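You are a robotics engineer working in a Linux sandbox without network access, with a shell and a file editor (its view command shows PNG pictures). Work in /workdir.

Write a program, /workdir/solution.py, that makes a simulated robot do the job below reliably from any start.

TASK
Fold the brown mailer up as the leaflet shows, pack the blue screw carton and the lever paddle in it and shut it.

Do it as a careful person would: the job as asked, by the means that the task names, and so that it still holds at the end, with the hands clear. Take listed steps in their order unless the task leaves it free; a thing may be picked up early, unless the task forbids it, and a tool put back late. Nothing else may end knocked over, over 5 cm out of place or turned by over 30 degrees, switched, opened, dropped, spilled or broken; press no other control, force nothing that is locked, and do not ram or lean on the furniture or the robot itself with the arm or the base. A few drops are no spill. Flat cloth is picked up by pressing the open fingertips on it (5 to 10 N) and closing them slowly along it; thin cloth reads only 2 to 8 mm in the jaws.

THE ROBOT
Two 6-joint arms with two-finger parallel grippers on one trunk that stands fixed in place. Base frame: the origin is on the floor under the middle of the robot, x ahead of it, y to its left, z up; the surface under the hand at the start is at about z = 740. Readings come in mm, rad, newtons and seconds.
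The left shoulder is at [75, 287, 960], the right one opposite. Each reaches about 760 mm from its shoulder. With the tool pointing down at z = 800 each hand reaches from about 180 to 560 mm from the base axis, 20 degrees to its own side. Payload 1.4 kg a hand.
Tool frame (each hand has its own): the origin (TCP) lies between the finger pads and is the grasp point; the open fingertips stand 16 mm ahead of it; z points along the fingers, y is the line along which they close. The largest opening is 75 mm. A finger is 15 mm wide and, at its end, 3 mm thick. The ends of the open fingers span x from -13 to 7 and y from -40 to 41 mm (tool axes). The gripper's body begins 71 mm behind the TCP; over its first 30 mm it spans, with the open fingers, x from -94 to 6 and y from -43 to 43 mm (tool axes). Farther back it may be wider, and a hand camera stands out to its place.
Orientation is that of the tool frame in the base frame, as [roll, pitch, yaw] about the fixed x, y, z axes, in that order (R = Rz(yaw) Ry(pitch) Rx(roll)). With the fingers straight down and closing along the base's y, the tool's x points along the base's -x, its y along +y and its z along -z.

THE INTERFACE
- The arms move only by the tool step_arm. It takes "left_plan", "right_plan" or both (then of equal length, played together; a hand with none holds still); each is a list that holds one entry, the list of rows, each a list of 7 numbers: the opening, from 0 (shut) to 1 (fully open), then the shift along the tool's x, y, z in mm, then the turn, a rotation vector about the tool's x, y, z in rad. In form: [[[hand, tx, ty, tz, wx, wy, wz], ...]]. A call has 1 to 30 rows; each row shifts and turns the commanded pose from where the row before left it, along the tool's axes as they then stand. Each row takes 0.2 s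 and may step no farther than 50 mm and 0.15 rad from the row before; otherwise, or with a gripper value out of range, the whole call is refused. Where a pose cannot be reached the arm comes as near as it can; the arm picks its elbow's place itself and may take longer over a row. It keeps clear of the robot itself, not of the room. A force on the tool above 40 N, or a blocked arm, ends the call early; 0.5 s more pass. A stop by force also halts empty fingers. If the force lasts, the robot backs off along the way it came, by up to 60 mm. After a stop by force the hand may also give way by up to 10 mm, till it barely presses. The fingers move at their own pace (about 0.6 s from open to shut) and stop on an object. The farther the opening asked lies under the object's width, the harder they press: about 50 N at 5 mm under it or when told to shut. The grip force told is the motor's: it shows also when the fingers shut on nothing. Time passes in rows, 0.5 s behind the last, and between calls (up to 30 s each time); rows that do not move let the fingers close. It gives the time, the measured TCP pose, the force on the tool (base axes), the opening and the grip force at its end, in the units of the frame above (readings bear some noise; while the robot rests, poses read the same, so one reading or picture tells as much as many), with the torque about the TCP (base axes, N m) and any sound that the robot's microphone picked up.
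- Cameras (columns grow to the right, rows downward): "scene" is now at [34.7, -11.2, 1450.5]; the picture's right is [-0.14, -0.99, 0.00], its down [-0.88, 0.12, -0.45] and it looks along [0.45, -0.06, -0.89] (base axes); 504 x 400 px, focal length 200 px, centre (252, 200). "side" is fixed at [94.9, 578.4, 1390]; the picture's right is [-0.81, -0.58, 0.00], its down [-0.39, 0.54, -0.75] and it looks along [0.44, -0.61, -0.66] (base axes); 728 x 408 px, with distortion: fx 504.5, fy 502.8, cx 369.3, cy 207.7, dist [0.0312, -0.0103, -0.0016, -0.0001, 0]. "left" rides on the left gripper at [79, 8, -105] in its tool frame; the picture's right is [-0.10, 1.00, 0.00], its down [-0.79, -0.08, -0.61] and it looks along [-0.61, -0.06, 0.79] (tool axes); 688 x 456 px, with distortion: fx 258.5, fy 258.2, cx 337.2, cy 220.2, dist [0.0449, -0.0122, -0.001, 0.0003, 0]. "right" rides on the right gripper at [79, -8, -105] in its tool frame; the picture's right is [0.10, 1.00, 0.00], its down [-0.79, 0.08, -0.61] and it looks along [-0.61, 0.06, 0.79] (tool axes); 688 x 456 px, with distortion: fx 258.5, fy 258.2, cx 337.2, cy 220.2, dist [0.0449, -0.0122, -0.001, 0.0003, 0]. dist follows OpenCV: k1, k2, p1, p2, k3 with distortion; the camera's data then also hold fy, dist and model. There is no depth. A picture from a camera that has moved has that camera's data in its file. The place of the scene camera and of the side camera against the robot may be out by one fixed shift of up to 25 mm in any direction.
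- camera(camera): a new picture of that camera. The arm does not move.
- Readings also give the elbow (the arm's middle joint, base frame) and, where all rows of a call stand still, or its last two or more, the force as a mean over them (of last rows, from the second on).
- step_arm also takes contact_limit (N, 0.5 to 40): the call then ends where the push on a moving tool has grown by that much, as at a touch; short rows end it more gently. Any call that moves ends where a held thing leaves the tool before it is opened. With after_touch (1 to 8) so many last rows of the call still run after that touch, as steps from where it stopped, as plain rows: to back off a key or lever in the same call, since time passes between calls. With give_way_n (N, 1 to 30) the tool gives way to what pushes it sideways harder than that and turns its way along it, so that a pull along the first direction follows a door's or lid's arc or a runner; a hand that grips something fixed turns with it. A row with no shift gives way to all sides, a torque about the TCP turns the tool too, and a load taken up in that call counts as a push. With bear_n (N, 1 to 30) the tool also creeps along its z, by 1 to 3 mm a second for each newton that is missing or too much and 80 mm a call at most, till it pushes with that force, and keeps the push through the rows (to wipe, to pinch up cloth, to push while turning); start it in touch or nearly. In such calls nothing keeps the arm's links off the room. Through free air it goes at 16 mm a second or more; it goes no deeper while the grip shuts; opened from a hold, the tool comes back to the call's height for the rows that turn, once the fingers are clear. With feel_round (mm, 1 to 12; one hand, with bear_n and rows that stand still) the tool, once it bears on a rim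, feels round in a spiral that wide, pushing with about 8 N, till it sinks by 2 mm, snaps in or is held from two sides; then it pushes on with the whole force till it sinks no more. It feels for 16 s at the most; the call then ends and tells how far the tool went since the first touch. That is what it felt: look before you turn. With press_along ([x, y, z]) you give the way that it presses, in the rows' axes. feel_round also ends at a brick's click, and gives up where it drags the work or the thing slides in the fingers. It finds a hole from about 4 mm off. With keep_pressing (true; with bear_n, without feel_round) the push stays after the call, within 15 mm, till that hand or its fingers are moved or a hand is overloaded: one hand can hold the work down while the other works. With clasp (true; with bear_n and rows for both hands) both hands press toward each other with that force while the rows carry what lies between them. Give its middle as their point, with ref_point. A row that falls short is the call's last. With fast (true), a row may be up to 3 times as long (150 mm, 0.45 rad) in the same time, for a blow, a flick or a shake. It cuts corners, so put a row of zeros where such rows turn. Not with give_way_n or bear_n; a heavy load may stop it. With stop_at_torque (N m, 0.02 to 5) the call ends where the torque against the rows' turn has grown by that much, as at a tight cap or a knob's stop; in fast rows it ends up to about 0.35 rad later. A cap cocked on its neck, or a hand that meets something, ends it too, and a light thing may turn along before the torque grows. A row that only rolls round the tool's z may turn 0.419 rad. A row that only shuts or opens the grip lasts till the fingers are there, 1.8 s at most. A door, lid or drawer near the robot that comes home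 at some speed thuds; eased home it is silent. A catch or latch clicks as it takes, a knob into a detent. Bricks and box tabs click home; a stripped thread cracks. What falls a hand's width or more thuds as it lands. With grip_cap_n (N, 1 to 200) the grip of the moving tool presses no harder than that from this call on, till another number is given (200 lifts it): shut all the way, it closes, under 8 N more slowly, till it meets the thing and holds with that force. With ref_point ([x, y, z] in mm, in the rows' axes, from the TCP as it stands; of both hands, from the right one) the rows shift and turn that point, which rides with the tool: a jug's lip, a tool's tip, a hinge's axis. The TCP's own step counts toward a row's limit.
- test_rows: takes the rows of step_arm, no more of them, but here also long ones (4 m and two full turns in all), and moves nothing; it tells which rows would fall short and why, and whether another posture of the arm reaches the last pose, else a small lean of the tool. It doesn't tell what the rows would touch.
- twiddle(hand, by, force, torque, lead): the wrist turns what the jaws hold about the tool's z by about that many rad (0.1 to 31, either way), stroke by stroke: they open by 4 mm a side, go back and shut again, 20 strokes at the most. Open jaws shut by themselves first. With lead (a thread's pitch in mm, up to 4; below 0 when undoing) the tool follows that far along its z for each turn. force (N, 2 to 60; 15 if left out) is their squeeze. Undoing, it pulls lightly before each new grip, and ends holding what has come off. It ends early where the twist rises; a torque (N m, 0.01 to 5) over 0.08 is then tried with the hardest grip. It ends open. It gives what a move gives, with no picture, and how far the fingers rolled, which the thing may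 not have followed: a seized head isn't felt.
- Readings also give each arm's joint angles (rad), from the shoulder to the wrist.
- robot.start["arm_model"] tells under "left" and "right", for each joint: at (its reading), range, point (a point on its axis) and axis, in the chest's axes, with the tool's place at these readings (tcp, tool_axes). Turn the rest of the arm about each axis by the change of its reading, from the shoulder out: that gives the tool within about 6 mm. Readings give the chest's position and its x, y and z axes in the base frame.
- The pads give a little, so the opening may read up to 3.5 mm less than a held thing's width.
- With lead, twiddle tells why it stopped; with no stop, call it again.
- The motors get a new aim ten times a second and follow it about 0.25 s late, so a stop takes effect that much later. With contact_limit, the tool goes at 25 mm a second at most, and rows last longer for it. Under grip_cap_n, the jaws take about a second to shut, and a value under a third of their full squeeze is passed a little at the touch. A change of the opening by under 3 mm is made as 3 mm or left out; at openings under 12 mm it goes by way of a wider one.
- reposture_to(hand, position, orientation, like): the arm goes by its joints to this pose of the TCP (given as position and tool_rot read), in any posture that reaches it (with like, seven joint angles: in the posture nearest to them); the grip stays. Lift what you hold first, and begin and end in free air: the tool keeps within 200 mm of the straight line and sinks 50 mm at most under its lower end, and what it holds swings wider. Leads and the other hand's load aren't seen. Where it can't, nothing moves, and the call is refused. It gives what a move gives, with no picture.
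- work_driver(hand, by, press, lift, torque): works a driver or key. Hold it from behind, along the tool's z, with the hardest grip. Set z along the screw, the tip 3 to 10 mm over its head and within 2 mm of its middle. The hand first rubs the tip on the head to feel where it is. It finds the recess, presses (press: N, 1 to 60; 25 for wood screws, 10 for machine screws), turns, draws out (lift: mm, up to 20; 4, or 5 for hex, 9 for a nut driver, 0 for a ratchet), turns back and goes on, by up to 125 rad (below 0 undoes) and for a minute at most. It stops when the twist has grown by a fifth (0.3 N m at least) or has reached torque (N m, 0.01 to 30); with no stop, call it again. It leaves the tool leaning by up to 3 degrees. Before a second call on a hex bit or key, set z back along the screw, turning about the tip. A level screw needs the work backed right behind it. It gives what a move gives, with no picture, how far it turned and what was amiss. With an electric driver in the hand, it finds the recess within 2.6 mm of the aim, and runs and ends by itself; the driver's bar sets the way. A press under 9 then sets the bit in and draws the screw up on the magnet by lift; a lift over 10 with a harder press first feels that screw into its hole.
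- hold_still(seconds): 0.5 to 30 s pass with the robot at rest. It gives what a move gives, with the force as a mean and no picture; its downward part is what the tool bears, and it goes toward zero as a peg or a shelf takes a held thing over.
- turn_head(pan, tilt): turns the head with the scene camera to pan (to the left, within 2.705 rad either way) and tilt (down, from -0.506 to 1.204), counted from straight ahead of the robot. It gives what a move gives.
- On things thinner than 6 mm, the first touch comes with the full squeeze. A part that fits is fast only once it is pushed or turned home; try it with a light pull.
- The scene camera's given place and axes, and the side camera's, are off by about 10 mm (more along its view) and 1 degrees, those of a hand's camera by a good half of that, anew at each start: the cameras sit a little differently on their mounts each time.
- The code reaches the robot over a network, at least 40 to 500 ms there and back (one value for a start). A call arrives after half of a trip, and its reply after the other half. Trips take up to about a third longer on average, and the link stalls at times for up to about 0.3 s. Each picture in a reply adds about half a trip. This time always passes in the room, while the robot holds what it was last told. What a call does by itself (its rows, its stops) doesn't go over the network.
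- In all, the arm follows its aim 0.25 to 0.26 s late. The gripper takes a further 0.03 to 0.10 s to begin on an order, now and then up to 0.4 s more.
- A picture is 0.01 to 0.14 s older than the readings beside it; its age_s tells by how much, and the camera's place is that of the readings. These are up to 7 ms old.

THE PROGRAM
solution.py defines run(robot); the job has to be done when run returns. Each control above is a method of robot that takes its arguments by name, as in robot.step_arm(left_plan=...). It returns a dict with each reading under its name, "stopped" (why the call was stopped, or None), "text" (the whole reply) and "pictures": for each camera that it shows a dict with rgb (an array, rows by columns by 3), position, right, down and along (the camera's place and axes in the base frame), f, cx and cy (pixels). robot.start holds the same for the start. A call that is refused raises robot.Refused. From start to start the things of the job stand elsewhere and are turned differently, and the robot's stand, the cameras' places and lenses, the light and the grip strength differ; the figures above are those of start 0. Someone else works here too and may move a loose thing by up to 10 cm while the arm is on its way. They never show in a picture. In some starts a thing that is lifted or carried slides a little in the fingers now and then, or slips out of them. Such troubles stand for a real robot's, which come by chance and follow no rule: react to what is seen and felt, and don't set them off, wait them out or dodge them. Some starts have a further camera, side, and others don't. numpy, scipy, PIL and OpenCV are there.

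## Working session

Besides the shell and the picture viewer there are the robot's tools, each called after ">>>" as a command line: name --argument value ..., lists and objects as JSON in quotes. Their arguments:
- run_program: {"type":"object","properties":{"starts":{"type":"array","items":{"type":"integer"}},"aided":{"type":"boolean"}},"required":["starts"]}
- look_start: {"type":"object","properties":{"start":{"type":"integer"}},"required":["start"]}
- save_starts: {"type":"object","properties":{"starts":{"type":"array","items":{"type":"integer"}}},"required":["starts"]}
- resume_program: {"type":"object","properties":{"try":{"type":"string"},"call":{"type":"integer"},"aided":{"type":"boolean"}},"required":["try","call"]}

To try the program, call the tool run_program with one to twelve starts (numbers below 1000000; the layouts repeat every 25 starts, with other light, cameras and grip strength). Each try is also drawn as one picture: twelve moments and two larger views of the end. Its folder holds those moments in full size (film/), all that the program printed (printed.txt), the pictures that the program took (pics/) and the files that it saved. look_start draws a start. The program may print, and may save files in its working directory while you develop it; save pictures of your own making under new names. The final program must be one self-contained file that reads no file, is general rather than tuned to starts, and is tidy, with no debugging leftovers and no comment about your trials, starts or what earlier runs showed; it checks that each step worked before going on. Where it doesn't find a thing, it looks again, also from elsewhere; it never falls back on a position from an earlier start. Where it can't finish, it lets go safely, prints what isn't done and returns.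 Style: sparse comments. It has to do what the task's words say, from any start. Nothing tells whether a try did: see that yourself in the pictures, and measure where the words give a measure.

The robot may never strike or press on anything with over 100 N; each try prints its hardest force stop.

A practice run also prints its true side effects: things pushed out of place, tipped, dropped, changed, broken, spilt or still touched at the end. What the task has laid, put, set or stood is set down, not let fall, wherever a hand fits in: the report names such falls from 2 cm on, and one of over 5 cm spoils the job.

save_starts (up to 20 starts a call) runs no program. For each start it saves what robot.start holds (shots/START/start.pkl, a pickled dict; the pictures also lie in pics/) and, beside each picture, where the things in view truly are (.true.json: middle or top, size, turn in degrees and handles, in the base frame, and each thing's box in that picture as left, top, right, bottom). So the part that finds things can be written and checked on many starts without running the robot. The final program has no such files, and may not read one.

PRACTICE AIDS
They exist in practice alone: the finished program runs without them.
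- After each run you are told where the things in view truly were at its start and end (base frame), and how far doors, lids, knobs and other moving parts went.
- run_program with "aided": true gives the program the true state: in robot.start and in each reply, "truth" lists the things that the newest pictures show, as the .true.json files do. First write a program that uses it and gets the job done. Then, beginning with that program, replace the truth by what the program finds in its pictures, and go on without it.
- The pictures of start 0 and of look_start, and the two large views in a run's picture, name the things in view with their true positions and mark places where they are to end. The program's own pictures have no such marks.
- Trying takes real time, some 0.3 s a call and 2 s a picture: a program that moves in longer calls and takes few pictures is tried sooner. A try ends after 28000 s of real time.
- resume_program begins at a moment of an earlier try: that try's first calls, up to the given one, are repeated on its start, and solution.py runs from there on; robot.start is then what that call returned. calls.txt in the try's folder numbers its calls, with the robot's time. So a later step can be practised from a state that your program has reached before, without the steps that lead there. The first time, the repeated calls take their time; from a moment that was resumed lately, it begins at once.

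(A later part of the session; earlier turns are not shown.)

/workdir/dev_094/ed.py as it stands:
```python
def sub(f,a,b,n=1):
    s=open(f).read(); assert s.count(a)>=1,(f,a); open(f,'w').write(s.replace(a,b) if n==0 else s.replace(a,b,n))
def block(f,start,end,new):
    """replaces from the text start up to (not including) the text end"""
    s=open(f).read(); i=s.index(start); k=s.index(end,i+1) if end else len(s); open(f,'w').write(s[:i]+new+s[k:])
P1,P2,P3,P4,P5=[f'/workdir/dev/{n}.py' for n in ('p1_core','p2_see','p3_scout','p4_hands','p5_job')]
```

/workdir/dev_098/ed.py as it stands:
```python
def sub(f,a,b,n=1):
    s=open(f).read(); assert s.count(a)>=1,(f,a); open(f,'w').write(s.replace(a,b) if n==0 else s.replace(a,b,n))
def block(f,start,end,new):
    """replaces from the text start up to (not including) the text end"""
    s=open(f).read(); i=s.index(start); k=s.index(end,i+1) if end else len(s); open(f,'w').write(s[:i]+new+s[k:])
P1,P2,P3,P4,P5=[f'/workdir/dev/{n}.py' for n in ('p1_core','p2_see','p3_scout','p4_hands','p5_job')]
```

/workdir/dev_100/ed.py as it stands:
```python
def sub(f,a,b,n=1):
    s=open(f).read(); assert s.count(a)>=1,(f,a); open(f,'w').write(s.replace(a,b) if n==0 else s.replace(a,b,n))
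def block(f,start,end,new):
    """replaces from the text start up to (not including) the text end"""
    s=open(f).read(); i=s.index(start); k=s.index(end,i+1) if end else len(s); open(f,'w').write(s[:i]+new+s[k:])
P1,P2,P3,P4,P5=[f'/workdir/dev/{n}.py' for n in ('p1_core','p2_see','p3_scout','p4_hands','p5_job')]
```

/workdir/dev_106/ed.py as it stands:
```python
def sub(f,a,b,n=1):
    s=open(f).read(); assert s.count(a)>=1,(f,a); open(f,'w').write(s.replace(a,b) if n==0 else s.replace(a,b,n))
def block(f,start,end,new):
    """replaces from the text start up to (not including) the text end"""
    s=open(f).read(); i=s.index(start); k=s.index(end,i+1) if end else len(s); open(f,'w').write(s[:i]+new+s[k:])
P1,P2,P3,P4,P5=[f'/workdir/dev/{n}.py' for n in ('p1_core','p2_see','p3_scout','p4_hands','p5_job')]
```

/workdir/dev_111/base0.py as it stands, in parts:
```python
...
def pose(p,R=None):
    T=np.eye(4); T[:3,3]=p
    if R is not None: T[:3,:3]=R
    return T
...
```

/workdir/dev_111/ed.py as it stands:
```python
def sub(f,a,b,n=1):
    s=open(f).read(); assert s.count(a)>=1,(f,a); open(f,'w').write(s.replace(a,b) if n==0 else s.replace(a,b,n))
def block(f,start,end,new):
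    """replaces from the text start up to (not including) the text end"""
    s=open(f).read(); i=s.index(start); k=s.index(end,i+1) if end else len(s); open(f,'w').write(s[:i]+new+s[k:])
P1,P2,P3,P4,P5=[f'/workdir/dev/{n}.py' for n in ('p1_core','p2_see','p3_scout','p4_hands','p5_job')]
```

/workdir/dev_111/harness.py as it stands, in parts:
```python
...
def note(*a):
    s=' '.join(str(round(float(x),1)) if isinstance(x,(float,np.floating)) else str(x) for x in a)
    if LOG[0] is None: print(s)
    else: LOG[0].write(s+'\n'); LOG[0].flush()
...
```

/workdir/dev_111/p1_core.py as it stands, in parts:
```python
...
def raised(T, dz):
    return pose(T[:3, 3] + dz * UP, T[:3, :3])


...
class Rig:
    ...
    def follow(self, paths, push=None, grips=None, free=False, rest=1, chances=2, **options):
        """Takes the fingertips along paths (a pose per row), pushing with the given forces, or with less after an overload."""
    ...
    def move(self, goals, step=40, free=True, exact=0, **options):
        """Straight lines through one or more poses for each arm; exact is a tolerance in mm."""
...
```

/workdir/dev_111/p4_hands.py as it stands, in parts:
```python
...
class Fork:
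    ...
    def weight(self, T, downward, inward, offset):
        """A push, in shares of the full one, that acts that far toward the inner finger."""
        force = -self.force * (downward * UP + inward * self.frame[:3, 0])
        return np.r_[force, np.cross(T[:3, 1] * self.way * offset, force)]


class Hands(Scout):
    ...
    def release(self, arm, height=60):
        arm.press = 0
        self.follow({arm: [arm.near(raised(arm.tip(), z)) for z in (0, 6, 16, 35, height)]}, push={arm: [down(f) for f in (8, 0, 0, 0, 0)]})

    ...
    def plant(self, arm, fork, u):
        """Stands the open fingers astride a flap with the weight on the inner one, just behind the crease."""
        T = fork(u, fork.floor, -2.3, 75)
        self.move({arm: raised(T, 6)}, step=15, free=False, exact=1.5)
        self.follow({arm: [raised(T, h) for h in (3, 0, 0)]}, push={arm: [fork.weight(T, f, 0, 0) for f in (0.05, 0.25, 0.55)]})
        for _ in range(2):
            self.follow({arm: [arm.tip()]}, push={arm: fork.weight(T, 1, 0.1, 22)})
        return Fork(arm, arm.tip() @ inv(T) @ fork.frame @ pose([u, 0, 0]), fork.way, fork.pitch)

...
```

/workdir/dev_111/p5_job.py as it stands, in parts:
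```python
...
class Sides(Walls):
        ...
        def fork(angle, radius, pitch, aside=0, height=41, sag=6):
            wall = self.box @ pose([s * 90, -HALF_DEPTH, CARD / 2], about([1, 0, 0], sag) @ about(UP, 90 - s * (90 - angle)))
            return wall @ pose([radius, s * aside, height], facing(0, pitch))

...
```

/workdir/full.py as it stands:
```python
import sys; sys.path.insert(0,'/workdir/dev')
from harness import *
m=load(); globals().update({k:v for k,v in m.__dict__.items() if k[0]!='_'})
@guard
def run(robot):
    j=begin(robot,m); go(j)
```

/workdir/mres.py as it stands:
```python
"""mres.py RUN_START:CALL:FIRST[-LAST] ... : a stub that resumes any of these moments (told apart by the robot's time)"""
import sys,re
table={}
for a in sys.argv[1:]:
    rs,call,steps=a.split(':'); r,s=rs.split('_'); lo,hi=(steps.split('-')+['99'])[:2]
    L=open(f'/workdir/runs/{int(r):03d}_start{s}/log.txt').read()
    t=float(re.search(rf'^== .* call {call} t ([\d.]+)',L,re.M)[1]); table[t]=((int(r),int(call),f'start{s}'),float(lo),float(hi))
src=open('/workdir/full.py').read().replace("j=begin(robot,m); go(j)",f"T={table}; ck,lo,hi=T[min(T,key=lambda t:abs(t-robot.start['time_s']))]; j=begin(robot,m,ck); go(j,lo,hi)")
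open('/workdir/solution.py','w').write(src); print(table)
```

```bash
cd /workdir/dev && python - <<'E'
from ed import *
sub(P4,'''        T = fork(u, fork.floor, -2.3, 75)
        self.move({arm: raised(T, 6)}, step=15, free=False, exact=1.5)
        self.follow({arm: [raised(T, h) for h in (3, 0, 0)]}, push={arm: [fork.weight(T, f, 0, 0) for f in (0.05, 0.25, 0.55)]})
        for _ in range(2):
            self.follow({arm: [arm.tip()]}, push={arm: fork.weight(T, 1, 0.1, 22)})
        return''','''        T = aim = fork(u, fork.floor, -2.3, 75)
        for again in (True, True, False):
            self.move({arm: raised(aim, 6)}, step=15, free=False, exact=1.5)
            self.follow({arm: [raised(aim, h) for h in (3, 0, 0)]}, push={arm: [fork.weight(T, f, 0, 0) for f in (0.05, 0.25, 0.55)]})
            for _ in range(2):
                self.follow({arm: [arm.tip()]}, push={arm: fork.weight(T, 1, 0.1, 22)})
            drift = (arm.tip() - T)[:3, 3] * [1, 1, 0]
            note('plant', arm.name, fork.frame[:3, :3].T @ (arm.tip() - T)[:3, 3])
            if not again or abs(drift @ fork.frame[:3, 0]) < 3.5:
                break
            self.release(arm, 16)
            aim = pose(-drift) @ aim
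        return''')
sub(P4,"for z in (0, 6, 16, 35, height)]}, push","for z in (0, 6, 16, min(35, height), height)]}, push")
E
cd .. && python mres.py 111_76:294:11-11 107_68:238:10-10
```

```text
{557.2: ((111, 294, 'start76'), 11.0, 11.0), 543.4: ((107, 238, 'start68'), 10.0, 10.0)}
```

>>> resume_program --try "111_start76" --call 294 --aided true

```text
start 76: the program ran to its end; ended at 665 s after 68 calls; force stops 0; side effects: none; picture: runs/114_start76/film.png
truly, at the start (base frame, mm): brown mailer middle [423.0, -30.0, 741.0], turned -71.0 degrees; blue screw carton middle [521.0, 347.0, 750.0], turned 57.0 degrees; brown mailer inside top [427.0, -29.0, 743.0], turned -71.0 degrees; lever paddle middle [348.0, -388.0, 748.0], turned -156.0 degrees; brown mailer left front ear middle [303.0, 49.0, 741.0], turned to -0.0 degrees (shut 90.0, open 0.0); brown mailer left wall top middle [370.0, 122.0, 741.0], turned to 0.0 degrees (shut 90.0, open 0.0); brown mailer left outer wall middle [382.0, 89.0, 741.0], turned to -0.0 degrees (shut 90.0, open 0.0); brown mailer left inner wall middle [358.0, 156.0, 741.0], turned to 0.0 degrees (shut 90.0, open 0.0); brown mailer right front ear middle [379.0, -168.0, 741.0], turned to -0.0 degrees (shut 90.0, open 0.0); brown mailer left back ear middle [468.0, 107.0, 741.0], turned to 0.0 degrees (shut 90.0, open 0.0); brown mailer front wall middle [340.0, -60.0, 741.0], turned to 0.0 degrees (shut 90.0, open 0.0); brown mailer right outer wall middle [465.0, -149.0, 741.0], turned to -0.0 degrees (shut 90.0, open 0.0); brown mailer back wall middle [508.0, -1.0, 741.0], turned to -0.0 degrees (shut 90.0, open 0.0); brown mailer right wall top middle [477.0, -183.0, 741.0], turned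 to 0.0 degrees (shut 90.0, open 0.0); brown mailer right inner wall middle [489.0, -216.0, 741.0], turned to 0.0 degrees (shut 90.0, open 0.0); brown mailer left lid wing middle [555.0, 128.0, 741.0], turned to 0.0 degrees (shut 90.0, open 0.0)
truly, at the end (base frame, mm): brown mailer middle [385.0, 0.0, 741.0], turned -88.0 degrees; blue screw carton middle [381.0, 461.0, 750.0], turned 1.0 degrees; brown mailer inside top [389.0, 1.0, 743.0], turned -88.0 degrees; lever paddle middle [348.0, -388.0, 748.0], turned -156.0 degrees; brown mailer right wall top middle [389.0, -90.0, 807.0], turned to 85.7 degrees (shut 90.0, open 0.0); brown mailer right lid wing middle [467.0, -103.0, 858.0], turned to 0.1 degrees (shut 90.0, open 0.0); brown mailer left lid wing middle [460.0, 109.0, 858.0], turned to 0.1 degrees (shut 90.0, open 0.0); brown mailer left wall top middle [382.0, 91.0, 807.0], turned to 88.0 degrees (shut 90.0, open 0.0); brown mailer right outer wall middle [389.0, -93.0, 774.0], turned to 89.6 degrees (shut 90.0, open 0.0); brown mailer left front ear middle [350.0, 89.0, 773.0], turned to 89.5 degrees (shut 90.0, open 0.0); brown mailer right inner wall middle [388.0, -86.0, 775.0], turned to 93.7 degrees (shut 90.0, open 0.0); brown mailer left outer wall middle [382.0, 94.0, 774.0], turned to 89.6 degrees (shut 90.0, open 0.0); brown mailer left inner wall middle [382.0, 87.0, 775.0], turned to 91.4 degrees (shut 90.0, open 0.0); brown mailer right back ear middle [420.0, -89.0, 773.0], turned to 89.5 degrees (shut 90.0, open 0.0); brown mailer left back ear middle [414.0, 92.0, 773.0], turned to 89.5 degrees (shut 90.0, open 0.0)
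truly, parts that move: brown mailer left front ear turns from 90 (shut) to 0 (open) degrees: -0 at the start, -0 to 91.2 on the way, 89.5 at the end; brown mailer left wall top turns from 90 (shut) to 0 (open) degrees: 0 at the start, -2.2 to 99.1 on the way, 88 at the end; brown mailer left outer wall turns from 90 (shut) to 0 (open) degrees: -0 at the start, -0.1 to 90.5 on the way, 89.6 at the end; brown mailer left inner wall turns from 90 (shut) to 0 (open) degrees: 0 at the start, 0 to 109.4 on the way, 91.4 at the end; brown mailer right front ear turns from 90 (shut) to 0 (open) degrees: -0 at the start, -0 to -0 on the way, -0 at the end; brown mailer left back ear turns from 90 (shut) to 0 (open) degrees: 0 at the start, 0 to 91.8 on the way, 89.5 at the end; brown mailer front wall turns from 90 (shut) to 0 (open) degrees: 0 at the start, 0 to 89 on the way, 89 at the end; brown mailer right outer wall turns from 90 (shut) to 0 (open) degrees: -0 at the start, -0 to 90.2 on the way, 89.6 at the end
```

>>> resume_program --try "107_start68" --call 238 --aided true

```text
start 68: the program ran to its end; ended at 683 s after 68 calls; force stops 0; side effects: none; picture: runs/115_start68/film.png
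truly, at the start (base frame, mm): brown mailer middle [464.0, 69.0, 741.0], turned -78.0 degrees; blue screw carton middle [563.0, 434.0, 750.0], turned 68.0 degrees; brown mailer inside top [468.0, 70.0, 743.0], turned -78.0 degrees; lever paddle middle [475.0, -303.0, 748.0], turned -13.0 degrees; brown mailer left front ear middle [355.0, 164.0, 741.0], turned to -0.0 degrees (shut 90.0, open 0.0); brown mailer left wall top middle [431.0, 228.0, 741.0], turned to 0.0 degrees (shut 90.0, open 0.0); brown mailer left outer wall middle [439.0, 193.0, 741.0], turned to -0.0 degrees (shut 90.0, open 0.0); brown mailer right front ear middle [401.0, -61.0, 741.0], turned to -0.0 degrees (shut 90.0, open 0.0); brown mailer left inner wall middle [424.0, 262.0, 741.0], turned to 0.0 degrees (shut 90.0, open 0.0); brown mailer front wall middle [377.0, 51.0, 741.0], turned to 0.0 degrees (shut 90.0, open 0.0); brown mailer right wall top middle [497.0, -89.0, 741.0], turned to 0.0 degrees (shut 90.0, open 0.0); brown mailer right outer wall middle [489.0, -54.0, 741.0], turned to -0.0 degrees (shut 90.0, open 0.0); brown mailer left back ear middle [527.0, 199.0, 741.0], turned to 0.0 degrees (shut 90.0, open 0.0); brown mailer right inner wall middle [504.0, -124.0, 741.0], turned to 0.0 degrees (shut 90.0, open 0.0); brown mailer back wall middle [551.0, 87.0, 741.0], turned to -0.0 degrees (shut 90.0, open 0.0); brown mailer right back ear middle [573.0, -26.0, 741.0], turned to 0.0 degrees (shut 90.0, open 0.0)
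truly, at the end (base frame, mm): brown mailer middle [380.0, -20.0, 741.0], turned -83.0 degrees; blue screw carton middle [563.0, 434.0, 750.0], turned 68.0 degrees; brown mailer inside top [384.0, -20.0, 743.0], turned -83.0 degrees; lever paddle middle [394.0, -457.0, 748.0], turned -2.0 degrees; brown mailer right wall top middle [391.0, -110.0, 807.0], turned to 90.4 degrees (shut 90.0, open 0.0); brown mailer left lid wing middle [447.0, 94.0, 856.0], turned to 0.2 degrees (shut 90.0, open 0.0); brown mailer right lid wing middle [472.0, -117.0, 856.0], turned to 0.1 degrees (shut 90.0, open 0.0); brown mailer right inner wall middle [390.0, -106.0, 774.0], turned to 89.0 degrees (shut 90.0, open 0.0); brown mailer right outer wall middle [391.0, -113.0, 774.0], turned to 89.6 degrees (shut 90.0, open 0.0); brown mailer right back ear middle [422.0, -106.0, 772.0], turned to 89.5 degrees (shut 90.0, open 0.0); brown mailer right front ear middle [359.0, -114.0, 773.0], turned to 89.5 degrees (shut 90.0, open 0.0); brown mailer left back ear middle [401.0, 80.0, 772.0], turned to 72.4 degrees (shut 90.0, open 0.0); brown mailer lid middle [459.0, -11.0, 856.0], turned to -25.8 degrees (shut 90.0, open 0.0); brown mailer left front ear middle [337.0, 69.0, 773.0], turned to 81.7 degrees (shut 90.0, open 0.0); brown mailer back wall middle [436.0, -14.0, 774.0], turned to 90.4 degrees (shut 90.0, open 0.0); brown mailer front wall middle [323.0, -27.0, 774.0], turned to 88.7 degrees (shut 90.0, open 0.0)
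truly, parts that move: brown mailer left front ear turns from 90 (shut) to 0 (open) degrees: -0 at the start, -67.7 to 153.4 on the way, 81.7 at the end; brown mailer left wall top turns from 90 (shut) to 0 (open) degrees: 0 at the start, 0 to 0.1 on the way, 0 at the end; brown mailer left outer wall turns from 90 (shut) to 0 (open) degrees: -0 at the start, -0.4 to 0.4 on the way, 0 at the end; brown mailer right front ear turns from 90 (shut) to 0 (open) degrees: -0 at the start, -61.4 to 159.1 on the way, 89.5 at the end; brown mailer left inner wall turns from 90 (shut) to 0 (open) degrees: 0 at the start, 0 to 0 on the way, -0 at the end; brown mailer front wall turns from 90 (shut) to 0 (open) degrees: 0 at the start, 0 to 157.9 on the way, 88.7 at the end; brown mailer right wall top turns from 90 (shut) to 0 (open) degrees: 0 at the start, 0 to 90.4 on the way, 90.4 at the end; brown mailer right outer wall turns from 90 (shut) to 0 (open) degrees: -0 at the start, -0.1 to 90.4 on the way, 89.6 at the end
```

```bash
cd /workdir && grep -hE "plant|squeeze|stroke|END|FAILED" runs/114_start76/log.txt runs/115_start68/log.txt | cut -c1-170
```

```text
plant left [ 9.7 19.3 -9.1]
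plant left [-1.7 -1.6 -8.8]
squeeze -2.5 72.6
#318 stroke | box 1 -0 0 | Linner=21 Lwall top=13 | tip 28 -2 25 off -4 -2 5 F -16 -10 -29 o71 g10
squeeze -2.5 71.2
#321 stroke | box 1 -0 0 | Lbe=72 Lfe=80 Linner=29 Lwall top=10 | tip 27 -1 26 off -4 -1 5 F -15 -9 -29 o70 g10
plant left [ 8.2 15.6 -8.5]
plant left [-0.8 -0.1 -8.5]
squeeze -2.5 70.8
#340 stroke | box -0 -1 0 | Linner=36 Lwall top=6 | tip 26 -1 25 off -5 -1 5 F -13 -6 -29 o69 g7
END 11@665 88 91 90 86
plant right [  4.4 -11.2  -3.4]
plant right [ 1.2  5.  -3.4]
squeeze -2.5 71.0
#264 stroke | box -1 -0 -1 | Rinner=20 Rwall top=12 | tip 27 2 21 off -5 2 1 F -10 5 -28 o69 g9
squeeze -2.5 69.0
#267 stroke | box -1 -0 -1 | Rinner=36 Rwall top=4 | tip 26 3 21 off -3 3 1 F -12 6 -28 o67 g10
END 10@683 90 89 90
```

```bash
cd /workdir && cp full.py solution.py && python dry.py -q 2>&1 | tail -3
```

```text
   front lift right -1 0 25 (32, 42, 40, 38)
layout 24 edge 242.0 [446.0, -204.0] 54.0
   front lift right 1 16 25 (32, 42, 40, 38)
```

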